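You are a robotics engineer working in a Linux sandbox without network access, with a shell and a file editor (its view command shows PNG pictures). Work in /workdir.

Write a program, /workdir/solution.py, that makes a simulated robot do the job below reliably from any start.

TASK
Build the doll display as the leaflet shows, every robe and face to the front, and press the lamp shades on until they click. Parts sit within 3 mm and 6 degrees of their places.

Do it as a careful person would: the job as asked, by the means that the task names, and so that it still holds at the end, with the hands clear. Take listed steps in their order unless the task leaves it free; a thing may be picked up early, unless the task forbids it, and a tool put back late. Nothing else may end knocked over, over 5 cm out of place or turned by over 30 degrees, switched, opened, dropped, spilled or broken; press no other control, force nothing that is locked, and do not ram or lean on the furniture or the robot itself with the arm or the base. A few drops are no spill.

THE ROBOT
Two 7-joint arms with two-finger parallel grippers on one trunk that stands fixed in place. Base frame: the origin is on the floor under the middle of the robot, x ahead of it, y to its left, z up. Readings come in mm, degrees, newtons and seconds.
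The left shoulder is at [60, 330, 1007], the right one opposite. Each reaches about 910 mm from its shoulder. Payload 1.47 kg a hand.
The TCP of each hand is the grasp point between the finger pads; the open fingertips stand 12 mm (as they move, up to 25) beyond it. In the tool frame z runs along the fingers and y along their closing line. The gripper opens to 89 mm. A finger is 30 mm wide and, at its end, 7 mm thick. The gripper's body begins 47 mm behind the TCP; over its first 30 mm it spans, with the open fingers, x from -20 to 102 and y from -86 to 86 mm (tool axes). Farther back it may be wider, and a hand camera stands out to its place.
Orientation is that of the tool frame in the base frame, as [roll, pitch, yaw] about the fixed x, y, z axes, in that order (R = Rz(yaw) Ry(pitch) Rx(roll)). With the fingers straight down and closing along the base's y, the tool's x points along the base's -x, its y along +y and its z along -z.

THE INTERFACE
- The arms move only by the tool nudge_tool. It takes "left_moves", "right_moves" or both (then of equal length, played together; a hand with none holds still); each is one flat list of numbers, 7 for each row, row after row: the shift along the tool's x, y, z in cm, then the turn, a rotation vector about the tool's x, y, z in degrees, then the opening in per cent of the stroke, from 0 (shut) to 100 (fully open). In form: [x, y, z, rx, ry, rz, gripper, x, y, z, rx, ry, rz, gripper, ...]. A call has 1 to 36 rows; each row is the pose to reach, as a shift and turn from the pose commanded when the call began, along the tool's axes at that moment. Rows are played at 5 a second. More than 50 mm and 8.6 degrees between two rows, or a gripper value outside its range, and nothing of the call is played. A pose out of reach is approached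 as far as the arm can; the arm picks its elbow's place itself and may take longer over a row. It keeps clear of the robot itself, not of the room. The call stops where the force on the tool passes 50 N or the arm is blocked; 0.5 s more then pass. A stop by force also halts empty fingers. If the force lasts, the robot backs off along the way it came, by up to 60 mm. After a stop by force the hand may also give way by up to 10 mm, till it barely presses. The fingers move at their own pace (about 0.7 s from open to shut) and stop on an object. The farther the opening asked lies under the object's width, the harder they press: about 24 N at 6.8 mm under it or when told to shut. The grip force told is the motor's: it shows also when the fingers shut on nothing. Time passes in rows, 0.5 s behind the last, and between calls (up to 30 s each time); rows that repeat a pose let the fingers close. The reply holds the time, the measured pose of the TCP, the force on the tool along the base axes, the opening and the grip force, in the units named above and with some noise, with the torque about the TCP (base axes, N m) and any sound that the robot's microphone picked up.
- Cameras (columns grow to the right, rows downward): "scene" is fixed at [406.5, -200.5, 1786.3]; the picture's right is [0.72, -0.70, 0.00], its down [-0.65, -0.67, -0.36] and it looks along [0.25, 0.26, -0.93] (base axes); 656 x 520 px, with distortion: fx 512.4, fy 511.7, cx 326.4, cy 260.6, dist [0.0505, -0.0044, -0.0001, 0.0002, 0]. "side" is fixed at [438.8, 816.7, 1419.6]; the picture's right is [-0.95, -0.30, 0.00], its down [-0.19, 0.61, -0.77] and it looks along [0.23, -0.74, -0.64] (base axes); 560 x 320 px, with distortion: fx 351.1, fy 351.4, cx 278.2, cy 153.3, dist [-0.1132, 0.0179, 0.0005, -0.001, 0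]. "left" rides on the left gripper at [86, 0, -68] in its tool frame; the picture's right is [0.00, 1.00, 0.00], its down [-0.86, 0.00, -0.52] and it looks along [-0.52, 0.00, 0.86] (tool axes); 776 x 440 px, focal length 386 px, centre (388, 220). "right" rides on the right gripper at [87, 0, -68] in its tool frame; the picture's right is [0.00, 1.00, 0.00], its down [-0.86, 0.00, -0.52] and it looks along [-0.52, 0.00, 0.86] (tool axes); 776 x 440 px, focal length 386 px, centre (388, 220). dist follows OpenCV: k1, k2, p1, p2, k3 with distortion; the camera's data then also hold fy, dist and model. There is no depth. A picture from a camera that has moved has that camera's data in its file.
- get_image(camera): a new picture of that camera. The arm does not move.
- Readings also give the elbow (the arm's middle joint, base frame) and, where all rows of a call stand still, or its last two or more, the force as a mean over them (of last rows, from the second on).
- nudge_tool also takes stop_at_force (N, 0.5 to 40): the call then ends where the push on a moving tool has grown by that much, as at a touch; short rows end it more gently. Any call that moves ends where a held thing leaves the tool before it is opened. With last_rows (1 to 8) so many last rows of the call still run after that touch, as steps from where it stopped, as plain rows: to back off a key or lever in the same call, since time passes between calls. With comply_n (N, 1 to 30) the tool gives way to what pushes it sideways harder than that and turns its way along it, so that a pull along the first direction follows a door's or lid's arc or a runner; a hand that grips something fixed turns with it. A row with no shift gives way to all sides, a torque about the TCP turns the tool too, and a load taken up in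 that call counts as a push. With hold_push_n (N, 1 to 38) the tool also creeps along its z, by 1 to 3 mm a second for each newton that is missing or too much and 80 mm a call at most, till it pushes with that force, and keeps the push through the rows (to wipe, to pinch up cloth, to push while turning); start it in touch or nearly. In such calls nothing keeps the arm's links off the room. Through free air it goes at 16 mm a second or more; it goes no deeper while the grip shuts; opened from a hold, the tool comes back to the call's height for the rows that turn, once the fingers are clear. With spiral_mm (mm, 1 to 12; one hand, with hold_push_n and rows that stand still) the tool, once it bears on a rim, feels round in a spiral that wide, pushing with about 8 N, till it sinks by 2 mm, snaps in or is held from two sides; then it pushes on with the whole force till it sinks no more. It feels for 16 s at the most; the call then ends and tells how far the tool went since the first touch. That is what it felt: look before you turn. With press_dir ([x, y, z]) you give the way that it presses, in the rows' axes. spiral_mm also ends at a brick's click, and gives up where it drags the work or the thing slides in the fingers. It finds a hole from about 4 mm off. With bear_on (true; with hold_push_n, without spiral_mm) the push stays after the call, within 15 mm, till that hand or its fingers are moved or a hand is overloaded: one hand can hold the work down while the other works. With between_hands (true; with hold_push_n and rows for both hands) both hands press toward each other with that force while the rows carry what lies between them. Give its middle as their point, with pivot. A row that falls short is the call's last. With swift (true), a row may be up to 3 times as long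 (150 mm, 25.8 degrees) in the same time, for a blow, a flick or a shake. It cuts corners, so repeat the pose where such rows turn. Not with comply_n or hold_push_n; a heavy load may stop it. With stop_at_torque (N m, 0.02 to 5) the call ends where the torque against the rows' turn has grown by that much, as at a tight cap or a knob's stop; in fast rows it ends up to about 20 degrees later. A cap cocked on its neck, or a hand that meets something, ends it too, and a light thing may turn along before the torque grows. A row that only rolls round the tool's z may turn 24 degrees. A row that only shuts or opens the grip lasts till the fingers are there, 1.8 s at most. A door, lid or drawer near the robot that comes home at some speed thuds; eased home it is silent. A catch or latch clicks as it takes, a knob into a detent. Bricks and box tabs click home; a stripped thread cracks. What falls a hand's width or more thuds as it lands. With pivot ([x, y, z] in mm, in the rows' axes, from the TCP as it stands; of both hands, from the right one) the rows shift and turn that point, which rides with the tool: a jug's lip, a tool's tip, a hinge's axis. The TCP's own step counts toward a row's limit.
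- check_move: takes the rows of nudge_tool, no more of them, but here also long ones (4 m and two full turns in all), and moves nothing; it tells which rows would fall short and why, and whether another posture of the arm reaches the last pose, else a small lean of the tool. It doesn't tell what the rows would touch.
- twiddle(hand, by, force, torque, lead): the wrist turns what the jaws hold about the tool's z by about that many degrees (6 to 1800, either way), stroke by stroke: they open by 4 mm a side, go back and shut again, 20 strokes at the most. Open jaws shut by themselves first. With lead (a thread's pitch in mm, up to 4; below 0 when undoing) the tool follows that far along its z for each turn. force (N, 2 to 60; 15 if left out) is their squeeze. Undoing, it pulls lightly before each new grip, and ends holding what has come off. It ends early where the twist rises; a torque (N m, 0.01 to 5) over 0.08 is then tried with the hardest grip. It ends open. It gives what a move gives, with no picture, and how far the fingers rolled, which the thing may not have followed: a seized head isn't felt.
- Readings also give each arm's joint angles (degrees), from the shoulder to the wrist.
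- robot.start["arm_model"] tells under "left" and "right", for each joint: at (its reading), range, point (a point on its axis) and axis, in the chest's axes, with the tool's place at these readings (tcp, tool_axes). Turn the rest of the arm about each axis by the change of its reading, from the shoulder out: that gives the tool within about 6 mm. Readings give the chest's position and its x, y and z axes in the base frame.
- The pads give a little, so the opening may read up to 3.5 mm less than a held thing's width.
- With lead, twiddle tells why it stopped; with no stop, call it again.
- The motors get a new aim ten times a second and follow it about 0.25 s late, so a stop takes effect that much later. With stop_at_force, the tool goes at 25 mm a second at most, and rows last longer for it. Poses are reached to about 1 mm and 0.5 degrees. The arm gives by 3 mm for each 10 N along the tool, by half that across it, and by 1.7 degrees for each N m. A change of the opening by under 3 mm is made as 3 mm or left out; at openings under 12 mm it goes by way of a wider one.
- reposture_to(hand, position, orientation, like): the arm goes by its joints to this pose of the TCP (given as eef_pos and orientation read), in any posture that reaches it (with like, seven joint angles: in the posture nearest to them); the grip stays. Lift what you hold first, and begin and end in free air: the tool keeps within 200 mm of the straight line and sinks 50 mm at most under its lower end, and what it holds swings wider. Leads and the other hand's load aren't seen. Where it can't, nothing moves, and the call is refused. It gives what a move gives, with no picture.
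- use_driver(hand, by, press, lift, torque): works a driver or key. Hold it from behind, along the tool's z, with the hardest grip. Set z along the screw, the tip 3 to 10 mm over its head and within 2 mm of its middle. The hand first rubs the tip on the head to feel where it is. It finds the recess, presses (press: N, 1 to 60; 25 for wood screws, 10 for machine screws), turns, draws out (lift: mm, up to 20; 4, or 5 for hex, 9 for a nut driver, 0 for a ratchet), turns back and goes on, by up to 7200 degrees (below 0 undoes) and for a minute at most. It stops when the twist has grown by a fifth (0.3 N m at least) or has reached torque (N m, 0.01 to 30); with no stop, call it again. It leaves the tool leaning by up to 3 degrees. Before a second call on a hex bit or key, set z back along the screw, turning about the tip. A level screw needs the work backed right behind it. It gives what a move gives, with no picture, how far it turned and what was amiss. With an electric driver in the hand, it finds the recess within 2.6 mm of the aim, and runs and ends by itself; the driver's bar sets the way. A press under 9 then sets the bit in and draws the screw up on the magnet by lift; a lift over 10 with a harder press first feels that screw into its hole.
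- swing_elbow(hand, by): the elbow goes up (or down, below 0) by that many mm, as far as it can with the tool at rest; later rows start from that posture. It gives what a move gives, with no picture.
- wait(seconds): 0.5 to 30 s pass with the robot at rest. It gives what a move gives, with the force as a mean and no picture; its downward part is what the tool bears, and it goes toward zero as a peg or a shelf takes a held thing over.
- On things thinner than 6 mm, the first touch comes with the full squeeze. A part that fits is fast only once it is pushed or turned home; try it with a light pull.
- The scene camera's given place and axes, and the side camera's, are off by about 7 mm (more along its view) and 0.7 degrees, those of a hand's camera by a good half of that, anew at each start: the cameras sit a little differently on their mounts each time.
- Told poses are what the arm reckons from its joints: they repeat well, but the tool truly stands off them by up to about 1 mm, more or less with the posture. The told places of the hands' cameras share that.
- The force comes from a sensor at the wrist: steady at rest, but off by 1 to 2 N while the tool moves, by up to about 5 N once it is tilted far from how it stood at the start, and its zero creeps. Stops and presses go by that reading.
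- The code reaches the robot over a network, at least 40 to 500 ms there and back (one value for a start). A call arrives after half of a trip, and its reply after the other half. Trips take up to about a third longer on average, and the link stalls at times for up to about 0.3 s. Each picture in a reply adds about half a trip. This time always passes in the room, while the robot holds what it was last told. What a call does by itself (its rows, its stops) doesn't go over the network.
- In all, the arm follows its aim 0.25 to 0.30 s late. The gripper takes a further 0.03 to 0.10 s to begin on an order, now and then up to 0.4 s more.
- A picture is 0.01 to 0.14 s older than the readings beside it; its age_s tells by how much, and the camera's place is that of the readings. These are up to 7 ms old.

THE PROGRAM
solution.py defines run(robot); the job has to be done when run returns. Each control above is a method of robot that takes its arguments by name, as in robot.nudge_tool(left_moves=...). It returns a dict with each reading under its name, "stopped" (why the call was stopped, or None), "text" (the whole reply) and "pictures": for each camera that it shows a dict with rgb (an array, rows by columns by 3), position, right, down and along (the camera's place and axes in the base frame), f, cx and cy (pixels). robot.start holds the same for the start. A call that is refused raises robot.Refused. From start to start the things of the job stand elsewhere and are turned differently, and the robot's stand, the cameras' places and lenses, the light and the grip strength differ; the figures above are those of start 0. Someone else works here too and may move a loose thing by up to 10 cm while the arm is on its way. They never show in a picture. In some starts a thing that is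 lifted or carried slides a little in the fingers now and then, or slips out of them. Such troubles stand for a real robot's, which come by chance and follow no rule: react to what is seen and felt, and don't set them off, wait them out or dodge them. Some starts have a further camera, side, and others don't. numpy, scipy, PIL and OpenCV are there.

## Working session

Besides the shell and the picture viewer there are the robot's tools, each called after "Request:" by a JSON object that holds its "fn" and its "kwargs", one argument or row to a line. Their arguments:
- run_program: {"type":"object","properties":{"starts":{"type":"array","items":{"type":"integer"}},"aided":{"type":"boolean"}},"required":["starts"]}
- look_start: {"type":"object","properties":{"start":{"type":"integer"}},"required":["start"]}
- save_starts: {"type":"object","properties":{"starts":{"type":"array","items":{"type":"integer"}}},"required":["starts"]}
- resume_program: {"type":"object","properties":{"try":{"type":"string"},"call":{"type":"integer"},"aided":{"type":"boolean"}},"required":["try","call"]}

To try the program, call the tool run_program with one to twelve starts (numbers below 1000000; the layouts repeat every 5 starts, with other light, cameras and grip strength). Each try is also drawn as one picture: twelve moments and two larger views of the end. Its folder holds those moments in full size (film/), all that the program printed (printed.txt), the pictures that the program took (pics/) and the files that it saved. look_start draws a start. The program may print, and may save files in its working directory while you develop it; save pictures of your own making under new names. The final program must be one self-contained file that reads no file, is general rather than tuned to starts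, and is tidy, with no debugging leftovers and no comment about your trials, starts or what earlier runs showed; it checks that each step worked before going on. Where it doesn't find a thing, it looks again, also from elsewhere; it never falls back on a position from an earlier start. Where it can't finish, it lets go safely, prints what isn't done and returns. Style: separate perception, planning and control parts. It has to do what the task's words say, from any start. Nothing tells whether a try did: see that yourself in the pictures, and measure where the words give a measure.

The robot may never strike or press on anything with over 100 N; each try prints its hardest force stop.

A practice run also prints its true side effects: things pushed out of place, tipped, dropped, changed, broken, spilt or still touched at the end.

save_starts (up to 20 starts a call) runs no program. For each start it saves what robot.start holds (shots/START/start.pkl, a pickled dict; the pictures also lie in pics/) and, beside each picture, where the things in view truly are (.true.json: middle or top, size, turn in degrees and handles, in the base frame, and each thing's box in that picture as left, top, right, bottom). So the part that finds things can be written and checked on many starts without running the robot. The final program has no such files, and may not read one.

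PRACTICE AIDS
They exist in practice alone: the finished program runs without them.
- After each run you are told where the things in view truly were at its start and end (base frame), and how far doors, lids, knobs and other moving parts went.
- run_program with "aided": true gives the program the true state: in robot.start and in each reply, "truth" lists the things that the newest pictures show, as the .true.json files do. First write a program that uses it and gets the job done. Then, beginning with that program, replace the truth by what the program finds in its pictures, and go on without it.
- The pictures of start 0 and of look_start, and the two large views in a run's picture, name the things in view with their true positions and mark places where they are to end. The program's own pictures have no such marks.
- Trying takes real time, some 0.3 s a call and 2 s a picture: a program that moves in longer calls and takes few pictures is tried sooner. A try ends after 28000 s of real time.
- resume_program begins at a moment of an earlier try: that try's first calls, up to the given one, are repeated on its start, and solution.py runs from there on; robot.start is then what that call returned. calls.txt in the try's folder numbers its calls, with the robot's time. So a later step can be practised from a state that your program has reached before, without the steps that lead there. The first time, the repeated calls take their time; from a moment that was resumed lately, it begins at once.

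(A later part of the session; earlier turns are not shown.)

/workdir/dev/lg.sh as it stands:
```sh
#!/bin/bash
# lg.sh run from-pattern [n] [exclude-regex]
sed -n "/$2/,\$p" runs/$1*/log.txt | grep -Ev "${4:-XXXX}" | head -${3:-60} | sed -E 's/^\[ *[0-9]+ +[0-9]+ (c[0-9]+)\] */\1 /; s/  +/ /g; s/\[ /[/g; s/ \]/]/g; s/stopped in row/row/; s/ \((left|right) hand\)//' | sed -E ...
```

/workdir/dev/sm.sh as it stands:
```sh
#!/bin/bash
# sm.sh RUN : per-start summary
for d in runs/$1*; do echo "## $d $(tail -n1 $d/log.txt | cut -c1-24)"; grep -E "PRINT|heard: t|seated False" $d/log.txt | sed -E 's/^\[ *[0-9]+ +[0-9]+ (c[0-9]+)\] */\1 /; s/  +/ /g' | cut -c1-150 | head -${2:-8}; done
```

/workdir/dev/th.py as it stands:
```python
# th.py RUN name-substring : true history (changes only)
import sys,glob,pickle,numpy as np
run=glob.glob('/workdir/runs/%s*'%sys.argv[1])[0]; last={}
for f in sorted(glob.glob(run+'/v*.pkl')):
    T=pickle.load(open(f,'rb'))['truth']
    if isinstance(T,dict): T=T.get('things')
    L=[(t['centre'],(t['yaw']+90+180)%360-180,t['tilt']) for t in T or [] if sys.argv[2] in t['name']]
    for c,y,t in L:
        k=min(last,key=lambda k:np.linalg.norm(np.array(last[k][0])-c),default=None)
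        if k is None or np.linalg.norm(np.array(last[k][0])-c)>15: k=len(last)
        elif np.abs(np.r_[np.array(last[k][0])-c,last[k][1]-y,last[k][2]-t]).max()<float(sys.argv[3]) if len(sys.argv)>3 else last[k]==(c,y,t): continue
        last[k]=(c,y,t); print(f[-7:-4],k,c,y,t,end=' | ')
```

Request:
{"fn": "run_program", "kwargs": {
  "starts": [30,31,32,33,34],
  "aided": true
}}

```text
start 30: the program ran to its end; ended at 1192 s after 681 calls; force stops 0; side effects: none; picture: runs/029_start30/film.png
truly, at the start (base frame, mm): black dais middle [715.0, 64.0, 755.0], turned -92.0 degrees; red step middle [560.0, 69.0, 765.0], turned -80.0 degrees; gold screen leaf middle [724.0, 365.0, 823.0], turned -2.0 degrees; gold screen leaf middle [723.0, 320.0, 823.0], turned -2.0 degrees; gold screen leaf middle [722.0, 267.0, 823.0], turned -2.0 degrees; blue doll body middle [823.0, -136.0, 763.0], turned -93.0 degrees; tall-hatted doll head middle [694.0, -215.0, 779.0], turned -94.0 degrees; purple doll body middle [571.0, -243.0, 763.0], turned -109.0 degrees; crowned doll head middle [690.0, -159.0, 773.0], turned -76.0 degrees; pink doll body middle [827.0, -226.0, 760.0], turned -59.0 degrees; bare doll head middle [747.0, -240.0, 771.0], turned -103.0 degrees; yellow doll body middle [557.0, -154.0, 760.0], turned -117.0 degrees; bare doll head middle [741.0, -128.0, 771.0], turned -67.0 degrees; green doll body middle [551.0, -315.0, 760.0], turned -94.0 degrees; bare doll head middle [744.0, -184.0, 771.0], turned -85.0 degrees; black lamp stem middle [594.0, 355.0, 785.0], turned -90.0 degrees
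truly, at the end (base frame, mm): black dais middle [715.0, 64.0, 755.0], turned -92.0 degrees; red step middle [741.0, 62.0, 785.0], turned -92.0 degrees; gold screen leaf middle [788.0, 151.0, 824.0], turned -92.0 degrees; gold screen leaf middle [783.0, 61.0, 823.0], turned -92.0 degrees; gold screen leaf middle [783.0, -29.0, 823.0], turned 88.0 degrees; blue doll body middle [743.0, 105.0, 823.0], turned -92.0 degrees; tall-hatted doll head middle [743.0, 105.0, 863.0], turned -95.0 degrees; purple doll body middle [739.0, 20.0, 823.0], turned -92.0 degrees; crowned doll head middle [739.0, 20.0, 856.0], turned -92.0 degrees; pink doll body middle [671.0, 126.0, 780.0], turned -92.0 degrees; bare doll head middle [667.0, 6.0, 807.0], turned -92.0 degrees; yellow doll body middle [669.0, 66.0, 780.0], turned -92.0 degrees; bare doll head middle [672.0, 126.0, 807.0], turned -93.0 degrees; green doll body middle [666.0, 6.0, 780.0], turned -92.0 degrees; bare doll head middle [669.0, 67.0, 807.0], turned -93.0 degrees; black lamp stem middle [746.0, 173.0, 823.0], turned -74.0 degrees
middle leaf: the dais isn't where it was
green tree: the green tree isn't where it was
green tree: the green tree isn't where it was
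green tree: the green tree isn't where it was
ENOUGH

start 31: the program ran to its end; ended at 922 s after 630 calls; force stops 0; side effects: none; picture: runs/029_start31/film.png
truly, at the start (base frame, mm): black dais middle [729.0, 48.0, 755.0], turned -88.0 degrees; red step middle [563.0, 41.0, 765.0], turned -97.0 degrees; gold screen leaf middle [702.0, 354.0, 823.0], turned 4.0 degrees; gold screen leaf middle [705.0, 309.0, 823.0], turned 4.0 degrees; gold screen leaf middle [709.0, 256.0, 823.0], turned 4.0 degrees; blue doll body middle [822.0, -155.0, 763.0], turned -72.0 degrees; tall-hatted doll head middle [694.0, -243.0, 779.0], turned -94.0 degrees; purple doll body middle [614.0, -245.0, 763.0], turned -119.0 degrees; crowned doll head middle [691.0, -187.0, 773.0], turned -76.0 degrees; pink doll body middle [814.0, -265.0, 760.0], turned -77.0 degrees; bare doll head middle [748.0, -268.0, 771.0], turned -103.0 degrees; yellow doll body middle [558.0, -162.0, 760.0], turned -117.0 degrees; bare doll head middle [741.0, -156.0, 771.0], turned -67.0 degrees; green doll body middle [624.0, -327.0, 760.0], turned -97.0 degrees; bare doll head middle [745.0, -212.0, 771.0], turned -85.0 degrees; black lamp stem middle [568.0, 281.0, 785.0], turned -109.0 degrees
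truly, at the end (base frame, mm): black dais middle [729.0, 49.0, 755.0], turned -88.0 degrees; red step middle [755.0, 51.0, 785.0], turned -88.0 degrees; gold screen leaf middle [794.0, 142.0, 823.0], turned 92.0 degrees; gold screen leaf middle [798.0, 52.0, 823.0], turned 92.0 degrees; gold screen leaf middle [801.0, -38.0, 823.0], turned 92.0 degrees; blue doll body middle [754.0, 92.0, 823.0], turned -88.0 degrees; tall-hatted doll head middle [754.0, 93.0, 863.0], turned -89.0 degrees; purple doll body middle [757.0, 9.0, 823.0], turned -87.0 degrees; crowned doll head middle [757.0, 8.0, 856.0], turned -88.0 degrees; pink doll body middle [681.0, 107.0, 780.0], turned -88.0 degrees; bare doll head middle [686.0, -12.0, 807.0], turned -87.0 degrees; yellow doll body middle [683.0, 47.0, 780.0], turned -87.0 degrees; bare doll head middle [681.0, 108.0, 807.0], turned -89.0 degrees; green doll body middle [686.0, -12.0, 780.0], turned -87.0 degrees; bare doll head middle [684.0, 47.0, 807.0], turned -87.0 degrees; black lamp stem middle [751.0, 161.0, 823.0], turned -142.0 degrees

start 32: the program ran to its end; ended at 920 s after 620 calls; force stops 0; side effects: none; picture: runs/029_start32/film.png
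truly, at the start (base frame, mm): black dais middle [735.0, 65.0, 755.0], turned -91.0 degrees; red step middle [598.0, 92.0, 765.0], turned -91.0 degrees; gold screen leaf middle [724.0, 360.0, 823.0], turned -1.0 degrees; gold screen leaf middle [723.0, 315.0, 823.0], turned -1.0 degrees; gold screen leaf middle [723.0, 262.0, 823.0], turned -1.0 degrees; blue doll body middle [816.0, -135.0, 763.0], turned -77.0 degrees; tall-hatted doll head middle [697.0, -220.0, 779.0], turned -95.0 degrees; purple doll body middle [555.0, -256.0, 763.0], turned -88.0 degrees; crowned doll head middle [695.0, -164.0, 773.0], turned -77.0 degrees; pink doll body middle [812.0, -273.0, 760.0], turned -70.0 degrees; bare doll head middle [750.0, -247.0, 771.0], turned -104.0 degrees; yellow doll body middle [560.0, -112.0, 760.0], turned -123.0 degrees; bare doll head middle [747.0, -135.0, 771.0], turned -68.0 degrees; green doll body middle [634.0, -318.0, 760.0], turned -95.0 degrees; bare doll head middle [748.0, -191.0, 771.0], turned -86.0 degrees; black lamp stem middle [538.0, 328.0, 785.0], turned -81.0 degrees
truly, at the end (base frame, mm): black dais middle [735.0, 65.0, 755.0], turned -91.0 degrees; red step middle [761.0, 65.0, 785.0], turned -91.0 degrees; gold screen leaf middle [805.0, 153.0, 823.0], turned -92.0 degrees; gold screen leaf middle [803.0, 63.0, 823.0], turned 89.0 degrees; gold screen leaf middle [801.0, -27.0, 823.0], turned 89.0 degrees; blue doll body middle [762.0, 106.0, 823.0], turned -91.0 degrees; tall-hatted doll head middle [763.0, 106.0, 863.0], turned -92.0 degrees; purple doll body middle [760.0, 23.0, 823.0], turned -90.0 degrees; crowned doll head middle [761.0, 22.0, 856.0], turned -91.0 degrees; pink doll body middle [690.0, 126.0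, 780.0], turned -90.0 degrees; bare doll head middle [687.0, 6.0, 807.0], turned -90.0 degrees; yellow doll body middle [689.0, 66.0, 780.0], turned -90.0 degrees; bare doll head middle [691.0, 126.0, 807.0], turned -92.0 degrees; green doll body middle [687.0, 6.0, 780.0], turned -90.0 degrees; bare doll head middle [689.0, 66.0, 807.0], turned -90.0 degrees; black lamp stem middle [759.0, -45.0, 823.0], turned -55.0 degrees
middle leaf: no grip suits it

start 33: the program ran to its end; ended at 1055 s after 644 calls; force stops 0; side effects: none; picture: runs/029_start33/film.png
truly, at the start (base frame, mm): black dais middle [726.0, 59.0, 755.0], turned -92.0 degrees; red step middle [590.0, 74.0, 765.0], turned -90.0 degrees; gold screen leaf middle [755.0, 364.0, 823.0], turned -13.0 degrees; gold screen leaf middle [745.0, 320.0, 823.0], turned -13.0 degrees; gold screen leaf middle [734.0, 269.0, 823.0], turned -13.0 degrees; blue doll body middle [837.0, -155.0, 763.0], turned -102.0 degrees; tall-hatted doll head middle [699.0, -238.0, 779.0], turned -97.0 degrees; purple doll body middle [595.0, -248.0, 763.0], turned -92.0 degrees; crowned doll head middle [699.0, -182.0, 773.0], turned -79.0 degrees; pink doll body middle [833.0, -251.0, 760.0], turned -71.0 degrees; bare doll head middle [751.0, -266.0, 771.0], turned -106.0 degrees; yellow doll body middle [564.0, -107.0, 760.0], turned -111.0 degrees; bare doll head middle [751.0, -154.0, 771.0], turned -70.0 degrees; green doll body middle [602.0, -359.0, 760.0], turned -91.0 degrees; bare doll head middle [751.0, -210.0, 771.0], turned -88.0 degrees; black lamp stem middle [548.0, 341.0, 785.0], turned -83.0 degrees
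truly, at the end (base frame, mm): black dais middle [726.0, 59.0, 755.0], turned -93.0 degrees; red step middle [753.0, 57.0, 785.0], turned -93.0 degrees; gold screen leaf middle [801.0, 146.0, 823.0], turned -93.0 degrees; gold screen leaf middle [790.0, 56.0, 823.0], turned -93.0 degrees; gold screen leaf middle [794.0, -34.0, 823.0], turned -93.0 degrees; blue doll body middle [755.0, 99.0, 823.0], turned -92.0 degrees; tall-hatted doll head middle [755.0, 99.0, 863.0], turned -93.0 degrees; purple doll body middle [751.0, 16.0, 823.0], turned -92.0 degrees; crowned doll head middle [751.0, 16.0, 856.0], turned -93.0 degrees; pink doll body middle [833.0, -251.0, 760.0], turned -71.0 degrees; bare doll head middle [751.0, -266.0, 771.0], turned -106.0 degrees; yellow doll body middle [564.0, -107.0, 760.0], turned -111.0 degrees; bare doll head middle [751.0, -154.0, 771.0], turned -70.0 degrees; green doll body middle [602.0, -359.0, 760.0], turned -91.0 degrees; bare doll head middle [751.0, -210.0, 771.0], turned -88.0 degrees; black lamp stem middle [758.0, 167.0, 823.0], turned -65.0 degrees
step: it didn't go in
purple body: the purple body isn't where it was
middle leaf: no grip suits it
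middle leaf: no grip suits it
ENOUGH

start 34: the program ran to its end; ended at 1048 s after 632 calls; force stops 0; side effects: none; picture: runs/029_start34/film.png
truly, at the start (base frame, mm): black dais middle [732.0, 63.0, 755.0], turned -85.0 degrees; red step middle [565.0, 52.0, 765.0], turned -95.0 degrees; gold screen leaf middle [723.0, 369.0, 823.0], turned 1.0 degrees; gold screen leaf middle [724.0, 324.0, 823.0], turned 1.0 degrees; gold screen leaf middle [726.0, 271.0, 823.0], turned 1.0 degrees; blue doll body middle [831.0, -150.0, 763.0], turned -84.0 degrees; tall-hatted doll head middle [694.0, -220.0, 779.0], turned -96.0 degrees; purple doll body middle [601.0, -228.0, 763.0], turned -98.0 degrees; crowned doll head middle [694.0, -164.0, 773.0], turned -78.0 degrees; pink doll body middle [817.0, -225.0, 760.0], turned -68.0 degrees; bare doll head middle [747.0, -248.0, 771.0], turned -105.0 degrees; yellow doll body middle [606.0, -137.0, 760.0], turned -102.0 degrees; bare doll head middle [746.0, -136.0, 771.0], turned -69.0 degrees; green doll body middle [634.0, -334.0, 760.0], turned -74.0 degrees; bare doll head middle [746.0, -192.0, 771.0], turned -87.0 degrees; black lamp stem middle [608.0, 360.0, 785.0], turned -98.0 degrees
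truly, at the end (base frame, mm): black dais middle [732.0, 63.0, 755.0], turned -85.0 degrees; red step middle [759.0, 66.0, 785.0], turned -85.0 degrees; gold screen leaf middle [790.0, 159.0, 823.0], turned -85.0 degrees; gold screen leaf middle [796.0, 68.0, 823.0], turned 95.0 degrees; gold screen leaf middle [811.0, -21.0, 823.0], turned 95.0 degrees; blue doll body middle [755.0, 108.0, 823.0], turned -85.0 degrees; tall-hatted doll head middle [756.0, 107.0, 863.0], turned -85.0 degrees; purple doll body middle [763.0, 24.0, 823.0], turned -85.0 degrees; crowned doll head middle [763.0, 25.0, 856.0], turned -85.0 degrees; pink doll body middle [817.0, -225.0, 760.0], turned -68.0 degrees; bare doll head middle [747.0, -248.0, 771.0], turned -105.0 degrees; yellow doll body middle [606.0, -137.0, 760.0], turned -102.0 degrees; bare doll head middle [746.0, -136.0, 771.0], turned -69.0 degrees; green doll body middle [634.0, -334.0, 760.0], turned -74.0 degrees; bare doll head middle [746.0, -192.0, 771.0], turned -87.0 degrees; black lamp stem middle [768.0, -43.0, 823.0], turned -74.0 degrees
middle leaf: no grip suits it
middle leaf: no grip suits it
middle leaf: no grip suits it
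middle leaf: no grip suits it
ENOUGH
```

```bash
cd /workdir; dev/sm.sh 029
```

```text
## runs/029_start30 [1327 1191 c681] END
c348 PRINT middle leaf: the dais isn't where it was
c559 PRINT green tree: the green tree isn't where it was
c620 PRINT green tree: the green tree isn't where it was
c681 PRINT green tree: the green tree isn't where it was
c681 PRINT ENOUGH
## runs/029_start31 [ 986  922 c630] END
## runs/029_start32 [1006  920 c620] END
c354 PLACED middle leaf seated False turn -0.2
c367 PLACED middle leaf seated False turn -0.2
c367 PRINT middle leaf: no grip suits it
## runs/029_start33 [1152 1055 c644] END
c187 PRINT step: it didn't go in
c260 PRINT purple body: the purple body isn't where it was
c583 PLACED middle leaf seated False turn -0.1
c593 PLACED middle leaf seated False turn -0.0
c593 PRINT middle leaf: no grip suits it
c644 PRINT middle leaf: no grip suits it
c644 PRINT ENOUGH
## runs/029_start34 [1026 1047 c632] END
c411 PLACED left leaf seated False turn -0.1
c466 PLACED middle leaf seated False turn -0.5
c479 PLACED middle leaf seated False turn -0.0
c479 PRINT middle leaf: no grip suits it
c529 PRINT middle leaf: no grip suits it
c581 PRINT middle leaf: no grip suits it
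c632 PRINT middle leaf: no grip suits it
c632 PRINT ENOUGH
```

```bash
cd /workdir && python3 -c "
import cv2
im=cv2.imread('runs/029_start31/film.png'); cv2.imwrite('/tmp/a.png',im[400:])"; for s in 32 33 34; do python3 dev/th.py 029_start$s leaf | tr '|' '\n' | awk '$5 ~ /82[2-9]|83/ && $4+0<200' | tr '\n' '|' | sed 's/\.0//g'; echo; done; W=150 dev/lg.sh 029_start33 "===== right leaf" 400 "look|fit dais|REFUSED|find|held|plan|fingers|lifted|insert " | tail -32
```

```text
 072 6 [801, -27, 823] 179 0 | 076 8 [765, 153, 983] -1 0 | 078 10 [805, 153, 823] -2 0 | 084 14 [803, 63, 823] 179 0 |
 115 5 [790, -34, 838] -3 0 | 116 5 [790, -34, 823] -3 0 | 122 9 [801, 146, 823] -3 2 | 124 9 [801, 146, 823] -3 3 | 126 9 [798, 146, 823] -3 0 | 130 11 [750, 58, 983] -2 3 | 132 9 [801, 146, 823] -3 3 | 132 13 [790, 56, 823] -3 3 | 132 5 [794, -34, 823] -3 3 |
 074 6 [810, -21, 823] -175 2 | 076 6 [806, -21, 824] -175 1 | 078 6 [810, -21, 824] -175 2 | 080 6 [806, -21, 824] -175 1 | 082 6 [810, -21, 824] -175 2 | 084 6 [806, -21, 824] -175 1 | 086 6 [808, -21, 823] -175 0 | 090 8 [754, 154, 983] 5 0 | 092 10 [795, 159, 823] 5 2 | 096 10 [797, 159, 823] 5 4 | 096 6 [810, -21, 823] -175 2 | 098 10 [790, 159, 823] 5 2 | 098 6 [811, -21, 823] -175 2 | 100 10 [792, 159, 823] 5 0 | 104 12 [755, 65, 983] -175 4 | 106 14 [803, 69, 823] -175 2 | 108 10 [790, 159, 823] 5 2 | 108 14 [796, 68, 823] -175 3 | 108 6 [808, -21, 823] -175 0 | 109 6 [811, -21, 823] -175 2 |
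c500 fit right leaf [112] OK 0.95/395 d [-0.4 0.2 0.2] [-0. -0.1 0.] at [737.9 273.5 746.2] [-0.2 -6.8 77.5] TRUE d[-0.8 0.3] foot 746 yaw 78 tilt 6
c513 nudge l 27 {'saf': 6} [793.7 -34.5 905.1] F [1.2 -0.3 0.] w86.0 row 22: FORCE
c513 inserted, tool-goal [0.7 0.1 0.8] F [1.2 -0.3 0.]
c516 fit right leaf [116] OK 0.91/275 d [-0. 0. 0.] [0.4 -0.5 0.1] at [791.6 -34. 746.8] [0.4 -0.6 -2.4] TRUE d[-0.8 0.5] foot 746 yaw -3 tilt 0
c516 PLACED right leaf seated True turn 0.1
c516 ===== left leaf
c519 fit left leaf [117] OK 0.98/298 d [-2.1 -0.8 0.8] [0. 0. 0.2] at [755.6 360.2 746.8] [-0. 3.9 77.5] TRUE d[-0.8 0.6] foot 746 yaw 78 tilt 4
c522 fit left leaf [118] OK 0.93/398 d [0.1 0.1 -0.] [0. -0. 0.] at [755.7 360.3 746.] [0. 3.9 77.5] TRUE d[-0.9 0.6] foot 746 yaw 78 tilt 4
c535 nudge l 27 {'saf': 6} [801.8 145.4 898.6] F [1. -0.6 0.4] w86.0 row 21: FORCE
c535 inserted, tool-goal [0.6 -0.3 1.4] F [1. -0.6 0.4]
c538 fit left leaf [122] OK 0.92/271 d [-0. -0. -0.] [0.1 1.9 -0.1] at [799.5 145.2 747.4] [0. 1.8 -2.6] TRUE d[-1. 0.9] foot 746 yaw -3 tilt 2
c538 PLACED left leaf seated True turn -0.1
c541 fit left leaf [123] OK 0.97/188 d [0.3 -0. -0.] [-0.2 -0.3 -0.1] at [799.8 145.2 746.] [-0.2 1.5 -2.6] TRUE d[-0.9 0.6] foot 746 yaw -3 tilt 2
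c548 fit left leaf [124] OK 0.99/248 d [-0. -0. 0.5] [-0.2 1.9 -0.1] at [799.8 145.2 746.5] [-0.2 1.9 -2.7] TRUE d[-1.5 0.7] foot 746 yaw -3 tilt 3
c548 PLACED left leaf seated True turn -0.2
c551 fit left leaf [125] OK 0.99/221 d [-0. 0. 0.] [-0. -0.2 0.] at [799.8 145.2 746.] [-0.2 1.8 -2.7] TRUE d[-1.2 0.6] foot 746 yaw -3 tilt 3
c558 fit left leaf [126] OK 0.94/283 d [-0. 0.1 0.6] [-0.3 -0.7 0.2] at [799.8 145.3 746.6] [-0.3 -0.7 -2.5] TRUE d[-0.9 0.3] foot 746 yaw -3 tilt 0
c558 PLACED left leaf seated True turn -0.0
c558 ===== middle leaf
c564 fit middle leaf [127] OK 0.99/299 d [0.1 0.1 0.5] [0. 0.3 0.2] at [745.9 316.4 746.5] [-0. 4.1 77.6] TRUE d[-1. 0.2] foot 746 yaw 78 tilt 4
c567 fit middle leaf [128] OK 0.75/297 d [0.1 -0. -0.] [0. -0.2 0.] at [746. 316.4 746.] [0. 3.9 77.6] TRUE d[-1.1 0.5] foot 746 yaw 78 tilt 4
c580 nudge l 11 {'saf': 6} [787.3 55.8 911.8] F [1. -0.3 -0.7] w86.0 
c580 inserted, tool-goal [-0. -0.2 0.] F [1. -0.3 -0.7]
c583 fit middle leaf [132] OK 0.89/264 d [0.1 0.1 -1.5] [-0.2 1. 0.1] at [795.3 55.4 751.5] [-0.2 -3. -2.6] TRUE d[-1.2 0.2] foot 746 yaw -3 tilt 3
c583 PLACED middle leaf seated False turn -0.1
c586 fit middle leaf [133] OK 0.78/193 d [0. 0.1 -0.] [-0.3 0.1 0.1] at [795.3 55.5 751.5] [-0.5 -2.9 -2.4] TRUE d[-1.4 -0.3] foot 746 yaw -3 tilt 3
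c593 fit middle leaf [134] OK 0.83/181 d [-3.7 0.3 -21.5] [-0. -0.3 -0.1] at [791.6 55.7 730.1] [-0. -0.3 -2.5] TRUE d[-1.3 0.2] foot 746 yaw -3 tilt 
c593 PLACED middle leaf seated False turn -0.0
c593 PRINT middle leaf: no grip suits it
c644 PRINT middle leaf: no grip suits it
c644 PRINT ENOUGH
c644 END
```

View /tmp/a.png

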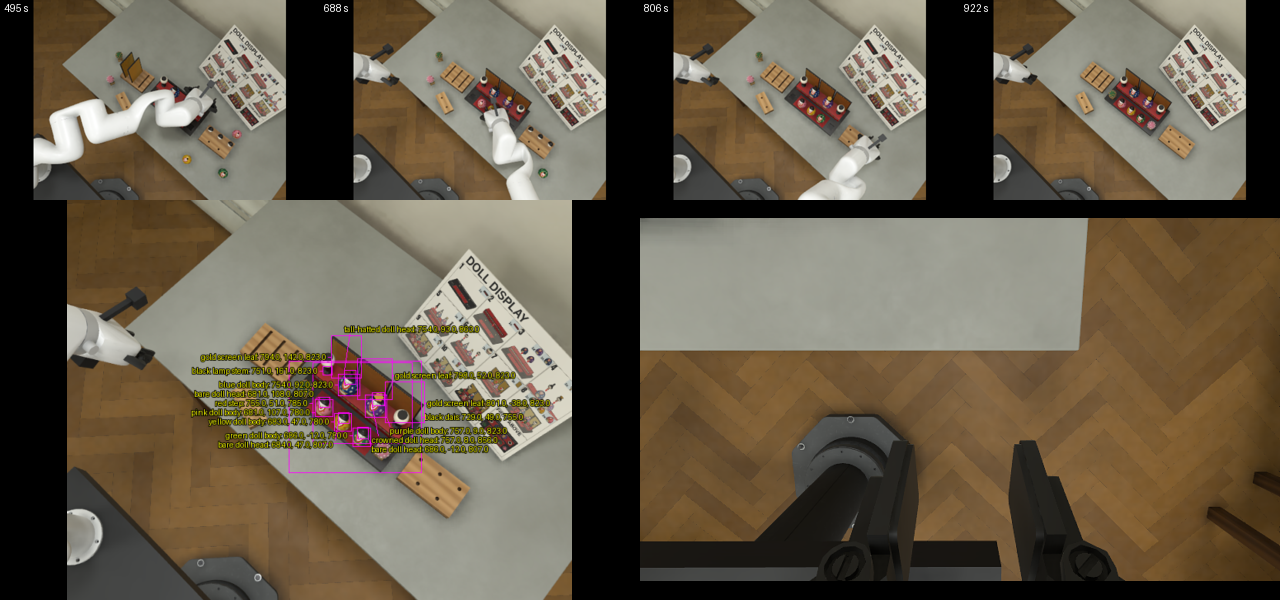

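```bash
cd /workdir && W=165 dev/lg.sh 029_start30 "===== middle leaf" 14 "REFUSED|find|fingers|lifted|plan" | tail -7; W=165 dev/lg.sh 029_start30 "===== green tree" 200 "REFUSED|fingers|lifted|find [a-fh-z]|find green b|w88.8" | head -16;  W=165 dev/lg.sh 029_start33 "===== step" 200 "REFUSED|fingers|lifted|find|look" | head -34
```

```text
c348 look 84 l [738.3 63.7 1067.4] (-2,34) w86.1 ag82
c348 fit middle leaf held [84] OK 0.89/423 d [0. 0. 0.1] [0. -0. -0.1] at [744.8 63.3 905.3] [-0. -3.9 -2.5] TRUE d[-0.4 -0.5] foot 905 yaw -2 tilt 4
c348 fit dais [84] FAIL 0.55/46 d [-1. -0.6 0.2] [0. 0. -0.] at [715.2 64.3 740.2] [0. 0. -2.3] TRUE d[-0.2 -0.3] foot 740 yaw -2 tilt 0
c348 fit dais [84] FAIL 0.55/46 d [-1. -0.6 0.2] [0. 0. -0.] at [715.2 64.3 740.2] [0. 0. -2.3] TRUE d[-0.2 -0.3] foot 740 yaw -2 tilt 0
c348 PRINT middle leaf: the dais isn't where it was
c349 SWING WITH LOAD
c355 look 85 r [548. -402.2 1040.1] (0,31) w88.8 ag99
c549 ===== green tree
c549 plan green tree left (-11,40) (-30,40) dais [676.4 186.9 752.] -2.7 grip [-4.5 2.3 56.6] [180. -40. -27.]
c556 look 133 l [691. 458.7 843.2] (-11,40) w50.7 ag81
c556 fit green tree [133] OK 0.69/139 d [0.3 -0.2 -0.] [0. 0. -0.1] at [696.2 458.6 740.] [0. 0. 16.] 
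c559 look 134 l [691.3 459.8 797.] (-11,40) w50.7 ag86
c559 fit green tree [134] FAIL 0.57/164 d [-0.1 0.1 0.] [-0. 0. -0.] at [696.1 458.7 740.] [-0. 0. 16.] 
c559 fit green tree [134] FAIL 0.57/164 d [-0.1 0.1 0.] [-0. 0. -0.] at [696.1 458.7 740.] [-0. 0. 16.] 
c559 PRINT green tree: the green tree isn't where it was
c610 find green tree True [695.8 458.9 740.] [0. 0. 15.]
c610 plan green tree left (-12,40) (-29,40) dais [674.6 189.3 752.] -2.3 grip [-4.5 2.3 56.6] [180. -40. -27.]
c617 look 147 l [691.4 459.7 843.7] (-12,40) w50.7 ag83
c617 fit green tree [147] OK 0.67/135 d [0.8 -0.1 -0.] [0. 0.1 0.7] at [696.6 458.8 740.] [0. 0.1 15.8] 
c620 look 148 l [691.9 459.3 796.7] (-11,40) w50.7 ag86
c620 fit green tree [148] FAIL 0.59/172 d [-0.7 -0.3 0.3] [0. 0. -0.] at [695.9 458.5 740.3] [0. 0. 15.8] 
c620 fit green tree [148] FAIL 0.59/172 d [-0.7 -0.3 0.3] [0. 0. -0.] at [695.9 458.5 740.3] [0. 0. 15.8] 
c620 PRINT green tree: the green tree isn't where it was
c53 ===== step
c53 plan step left (-90,45) (-92,45) dais [752.7 58.2 760.] 177.7 grip [-0. -4.1 32.4] [180. -45. 90.]
c60 fit step [13] OK 0.92/162 d [0.6 1. -0.1] [-0. -0. 0.2] at [590.8 74.9 739.9] [-0. -0. -180.] TRUE d[-0.8 -0.9] foot 740 yaw 0 tilt 0
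c63 fit step [14] OK 0.97/158 d [-0.2 -1.1 -0.9] [-0. -0. 0.] at [590.6 73.8 739.1] [-0. -0. -179.9] TRUE d[-0.6 0.2] foot 740 yaw 0 tilt 0
c67 fit step held [15] OK 0.97/112 d [0.1 -0.7 -1.] [-0.1 0. -0.] at [590.3 73. 757.9] [-0.2 0. -179.9] TRUE d[-0.3 1.] foot 758 yaw 0 tilt 0
c70 fit step held [16] OK 0.92/106 d [0. -0. 0.5] [0. 0. -0.] at [753.7 98.3 783.] [0.3 0.1 178.1] TRUE d[-0.7 0.5] foot 783 yaw -2 tilt 0
c70 fit dais [16] OK 0.96/173 d [-0.4 -0.1 -1.1] [0. -0. 0.1] at [726.4 59.2 738.9] [0. -0. -2.2] TRUE d[-0.4 -0.2] foot 740 yaw -2 tilt 0
c74 fit step held [17] OK 0.92/107 d [0. 0.1 0.1] [-0. 0. -0.] at [752.3 57.9 777.7] [-0.1 0.1 177.8] TRUE d[-0.2 1.2] foot 778 yaw -2 tilt 0
c74 fit dais [16, 17] OK 0.94/366 d [-0. -0.2 -0.9] [0. -0. -0.] at [726.3 59. 739.1] [0. -0. -2.2] TRUE d[-0.3 -0.] foot 740 yaw -2 tilt 0
c74 insert step goal [752.6 63. 793.1]
c76 nudge l 24 {'saf': 6} [753.5 62.6 802.7] F [-0.6 0.7 -1.9] w56.0 the left forearm leant on something, up to 12 N | row 13: FORCE
c77 inserted, tool-goal [-0.4 -0.3 17.1] F [0.3 0.7 -2.]
c80 fit step held [18] OK 0.94/108 d [0. 0.1 0.1] [-0. 0. -0.] at [752.8 97.6 783.4] [-0.2 0. 177.7] TRUE d[-0.8 1.5] foot 783 yaw -2 tilt 0
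c80 fit dais [18] OK 0.94/171 d [-0.1 -0.2 -0.6] [0. -0. 0.] at [726.2 58.9 739.4] [0. -0. -2.2] TRUE d[-0.2 0.1] foot 740 yaw -2 tilt 0
c84 fit step held [19] OK 0.92/108 d [-0. 0.1 -0.] [-0.1 0. -0.] at [751.8 58. 776.5] [0.1 0. 177.7] TRUE d[-0.8 0.9] foot 776 yaw -2 tilt 0
c84 fit dais [18, 19] OK 0.96/373 d [0.2 0.4 -0.4] [0. -0. -0.] at [726.4 59.3 739.6] [0. -0. -2.3] TRUE d[-0.4 -0.3] foot 740 yaw -2 tilt 0
c84 insert step goal [752.6 63.2 793.1]
c86 nudge l 24 {'saf': 6} [753.4 62.7 803.] F [-1. 1.4 -1.7] w56.0 the left forearm leant on something, up to 9 N | row 12: FORCE
c87 inserted, tool-goal [0.3 -0.5 17.1] F [0.2 0.9 -2.3]
c90 fit step held [20] OK 0.93/109 d [-0. -0. 0.1] [-0. 0. 0.] at [753.3 98.1 783.9] [0.1 0.1 177.8] TRUE d[-0.2 0.9] foot 783 yaw -2 tilt 0
c90 fit dais [20] OK 0.95/171 d [-0.4 -0.4 -0.7] [0. -0. 0.] at [726. 58.9 739.3] [0. -0. -2.2] TRUE d[0. 0.1] foot 740 yaw -2 tilt 0
c94 fit step held [21] OK 0.93/109 d [0. 0. 0.] [-0. -0. -0.] at [751.5 57.4 776.5] [0. 0. 177.7] TRUE d[-0.5 0.6] foot 776 yaw -2 tilt 0
c94 fit dais [20, 21] OK 0.95/372 d [0.2 0.3 -0.4] [0. -0. -0.] at [726.2 59.2 739.6] [0. -0. -2.2] TRUE d[-0.2 -0.2] foot 740 yaw -2 tilt 0
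c94 insert step goal [753.6 63.2 793.]
c96 nudge l 24 {'saf': 6} [753.4 62.3 802.4] F [-3.3 -0.1 -1.] w56.0 the left forearm leant on something, up to 6 N | row 10: FORCE
c97 inserted, tool-goal [-0.7 0.5 16.6] F [0. 0.6 -2.]
c100 fit step held [22] OK 0.96/112 d [0. 0.5 0.1] [-0. 0. 0.] at [754. 98.7 784.] [0. 0. 177.7] TRUE d[-0. 0.3] foot 784 yaw -2 tilt 0
c100 fit dais [22] OK 0.96/172 d [0.4 0.1 -0.2] [0.1 -0.1 -0.1] at [726.5 59.3 739.8] [0.1 -0.1 -2.3] TRUE d[-0.5 -0.3] foot 740 yaw -2 tilt 0
c104 fit step held [23] OK 0.94/110 d [-0. -0. -0.1] [-0. 0. 0.] at [752.3 58.6 776.5] [-0. 0. 177.7] TRUE d[-0.3 0.4] foot 776 yaw -2 tilt 0
c104 fit dais [22, 23] OK 0.96/375 d [-0.1 -0.1 -0.4] [0. -0. 0.] at [726.4 59.3 739.6] [0. -0. -2.3] TRUE d[-0.4 -0.3] foot 740 yaw -2 tilt 0
c104 insert step goal [752.7 64. 793.]
c106 nudge l 24 {'saf': 6} [753.2 64.2 803.9] F [1.1 0. 0.1] w56.0 row 8: FORCE
c107 inserted, tool-goal [0.3 0.2 18.5] F [0.1 0.8 -2.3]
c110 fit step held [24] OK 0.91/106 d [0. -0. 0.] [-0.1 0. 0.] at [754. 98.1 783.8] [-0.1 0. 177.7] TRUE d[-1. 0.9] foot 784 yaw -2 tilt 0
```

```bash
cd /workdir && grep -c leant runs/02[4-9]*/log.txt | grep -v ":0"; grep -n "reposture" runs/029_start33/calls.txt | sed -n 1,30p | cut -c1-260 | tail -n 4;  sed -n 76,78p runs/029_start33/calls.txt | cut -c1-300; ls runs/029_start33/film; W=165 dev/lg.sh 029_start33 "it didn't go in" 200 "REFUSED|fingers|lifted|find|fit" | grep -v "look.* r " | head -12
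```

```text
runs/024_start1/log.txt:3
runs/025_start1/log.txt:4
runs/029_start31/log.txt:4
runs/029_start33/log.txt:7
runs/029_start34/log.txt:2
416:416 677.9 s reposture_to
441:441 717.4 s reposture_to
442:442 719.8 s reposture_to
493:493 807.7 s reposture_to
76 142.5 s nudge_tool
77 144.1 s nudge_tool
78 144.5 s check_move
00_0s.png
01_44s.png
02_68s.png
03_137s.png
04_192s.png
05_238s.png
06_329s.png
07_410s.png
08_598s.png
09_825s.png
10_915s.png
11_1055s.png
c187 PRINT step: it didn't go in
c190 SWING WITH LOAD
c215 look 46 l [449.6 399.9 1079.8] (0,20) w56.0 ag134
c219 look 47 l [752.3 102.3 834.5] (-93,45) w56.0 ag45
c223 look 48 l [753.1 61.5 814.1] (-93,45) w56.0 ag38
c223 insert step goal [753.2 61.9 796.5]
c225 nudge l 24 {'saf': 6} [753.7 61.7 797.5] F [-0.9 0.6 0.6] w56.0 row 17: FORCE
c225 inserted, tool-goal [0.5 -0.2 1.] F [-0.9 0.6 0.6]
c228 look 49 l [753.4 62.3 846.6] (-92,45) w67.6 ag39
c228 PLACED step seated True turn 0.0
c228 ===== blue body
c228 plan blue body right (6,45) (16,45) step [755.1 99.7 800.] -2.4 grip [-4.5 -1.5 28.3] [180. -45. 18.]
```

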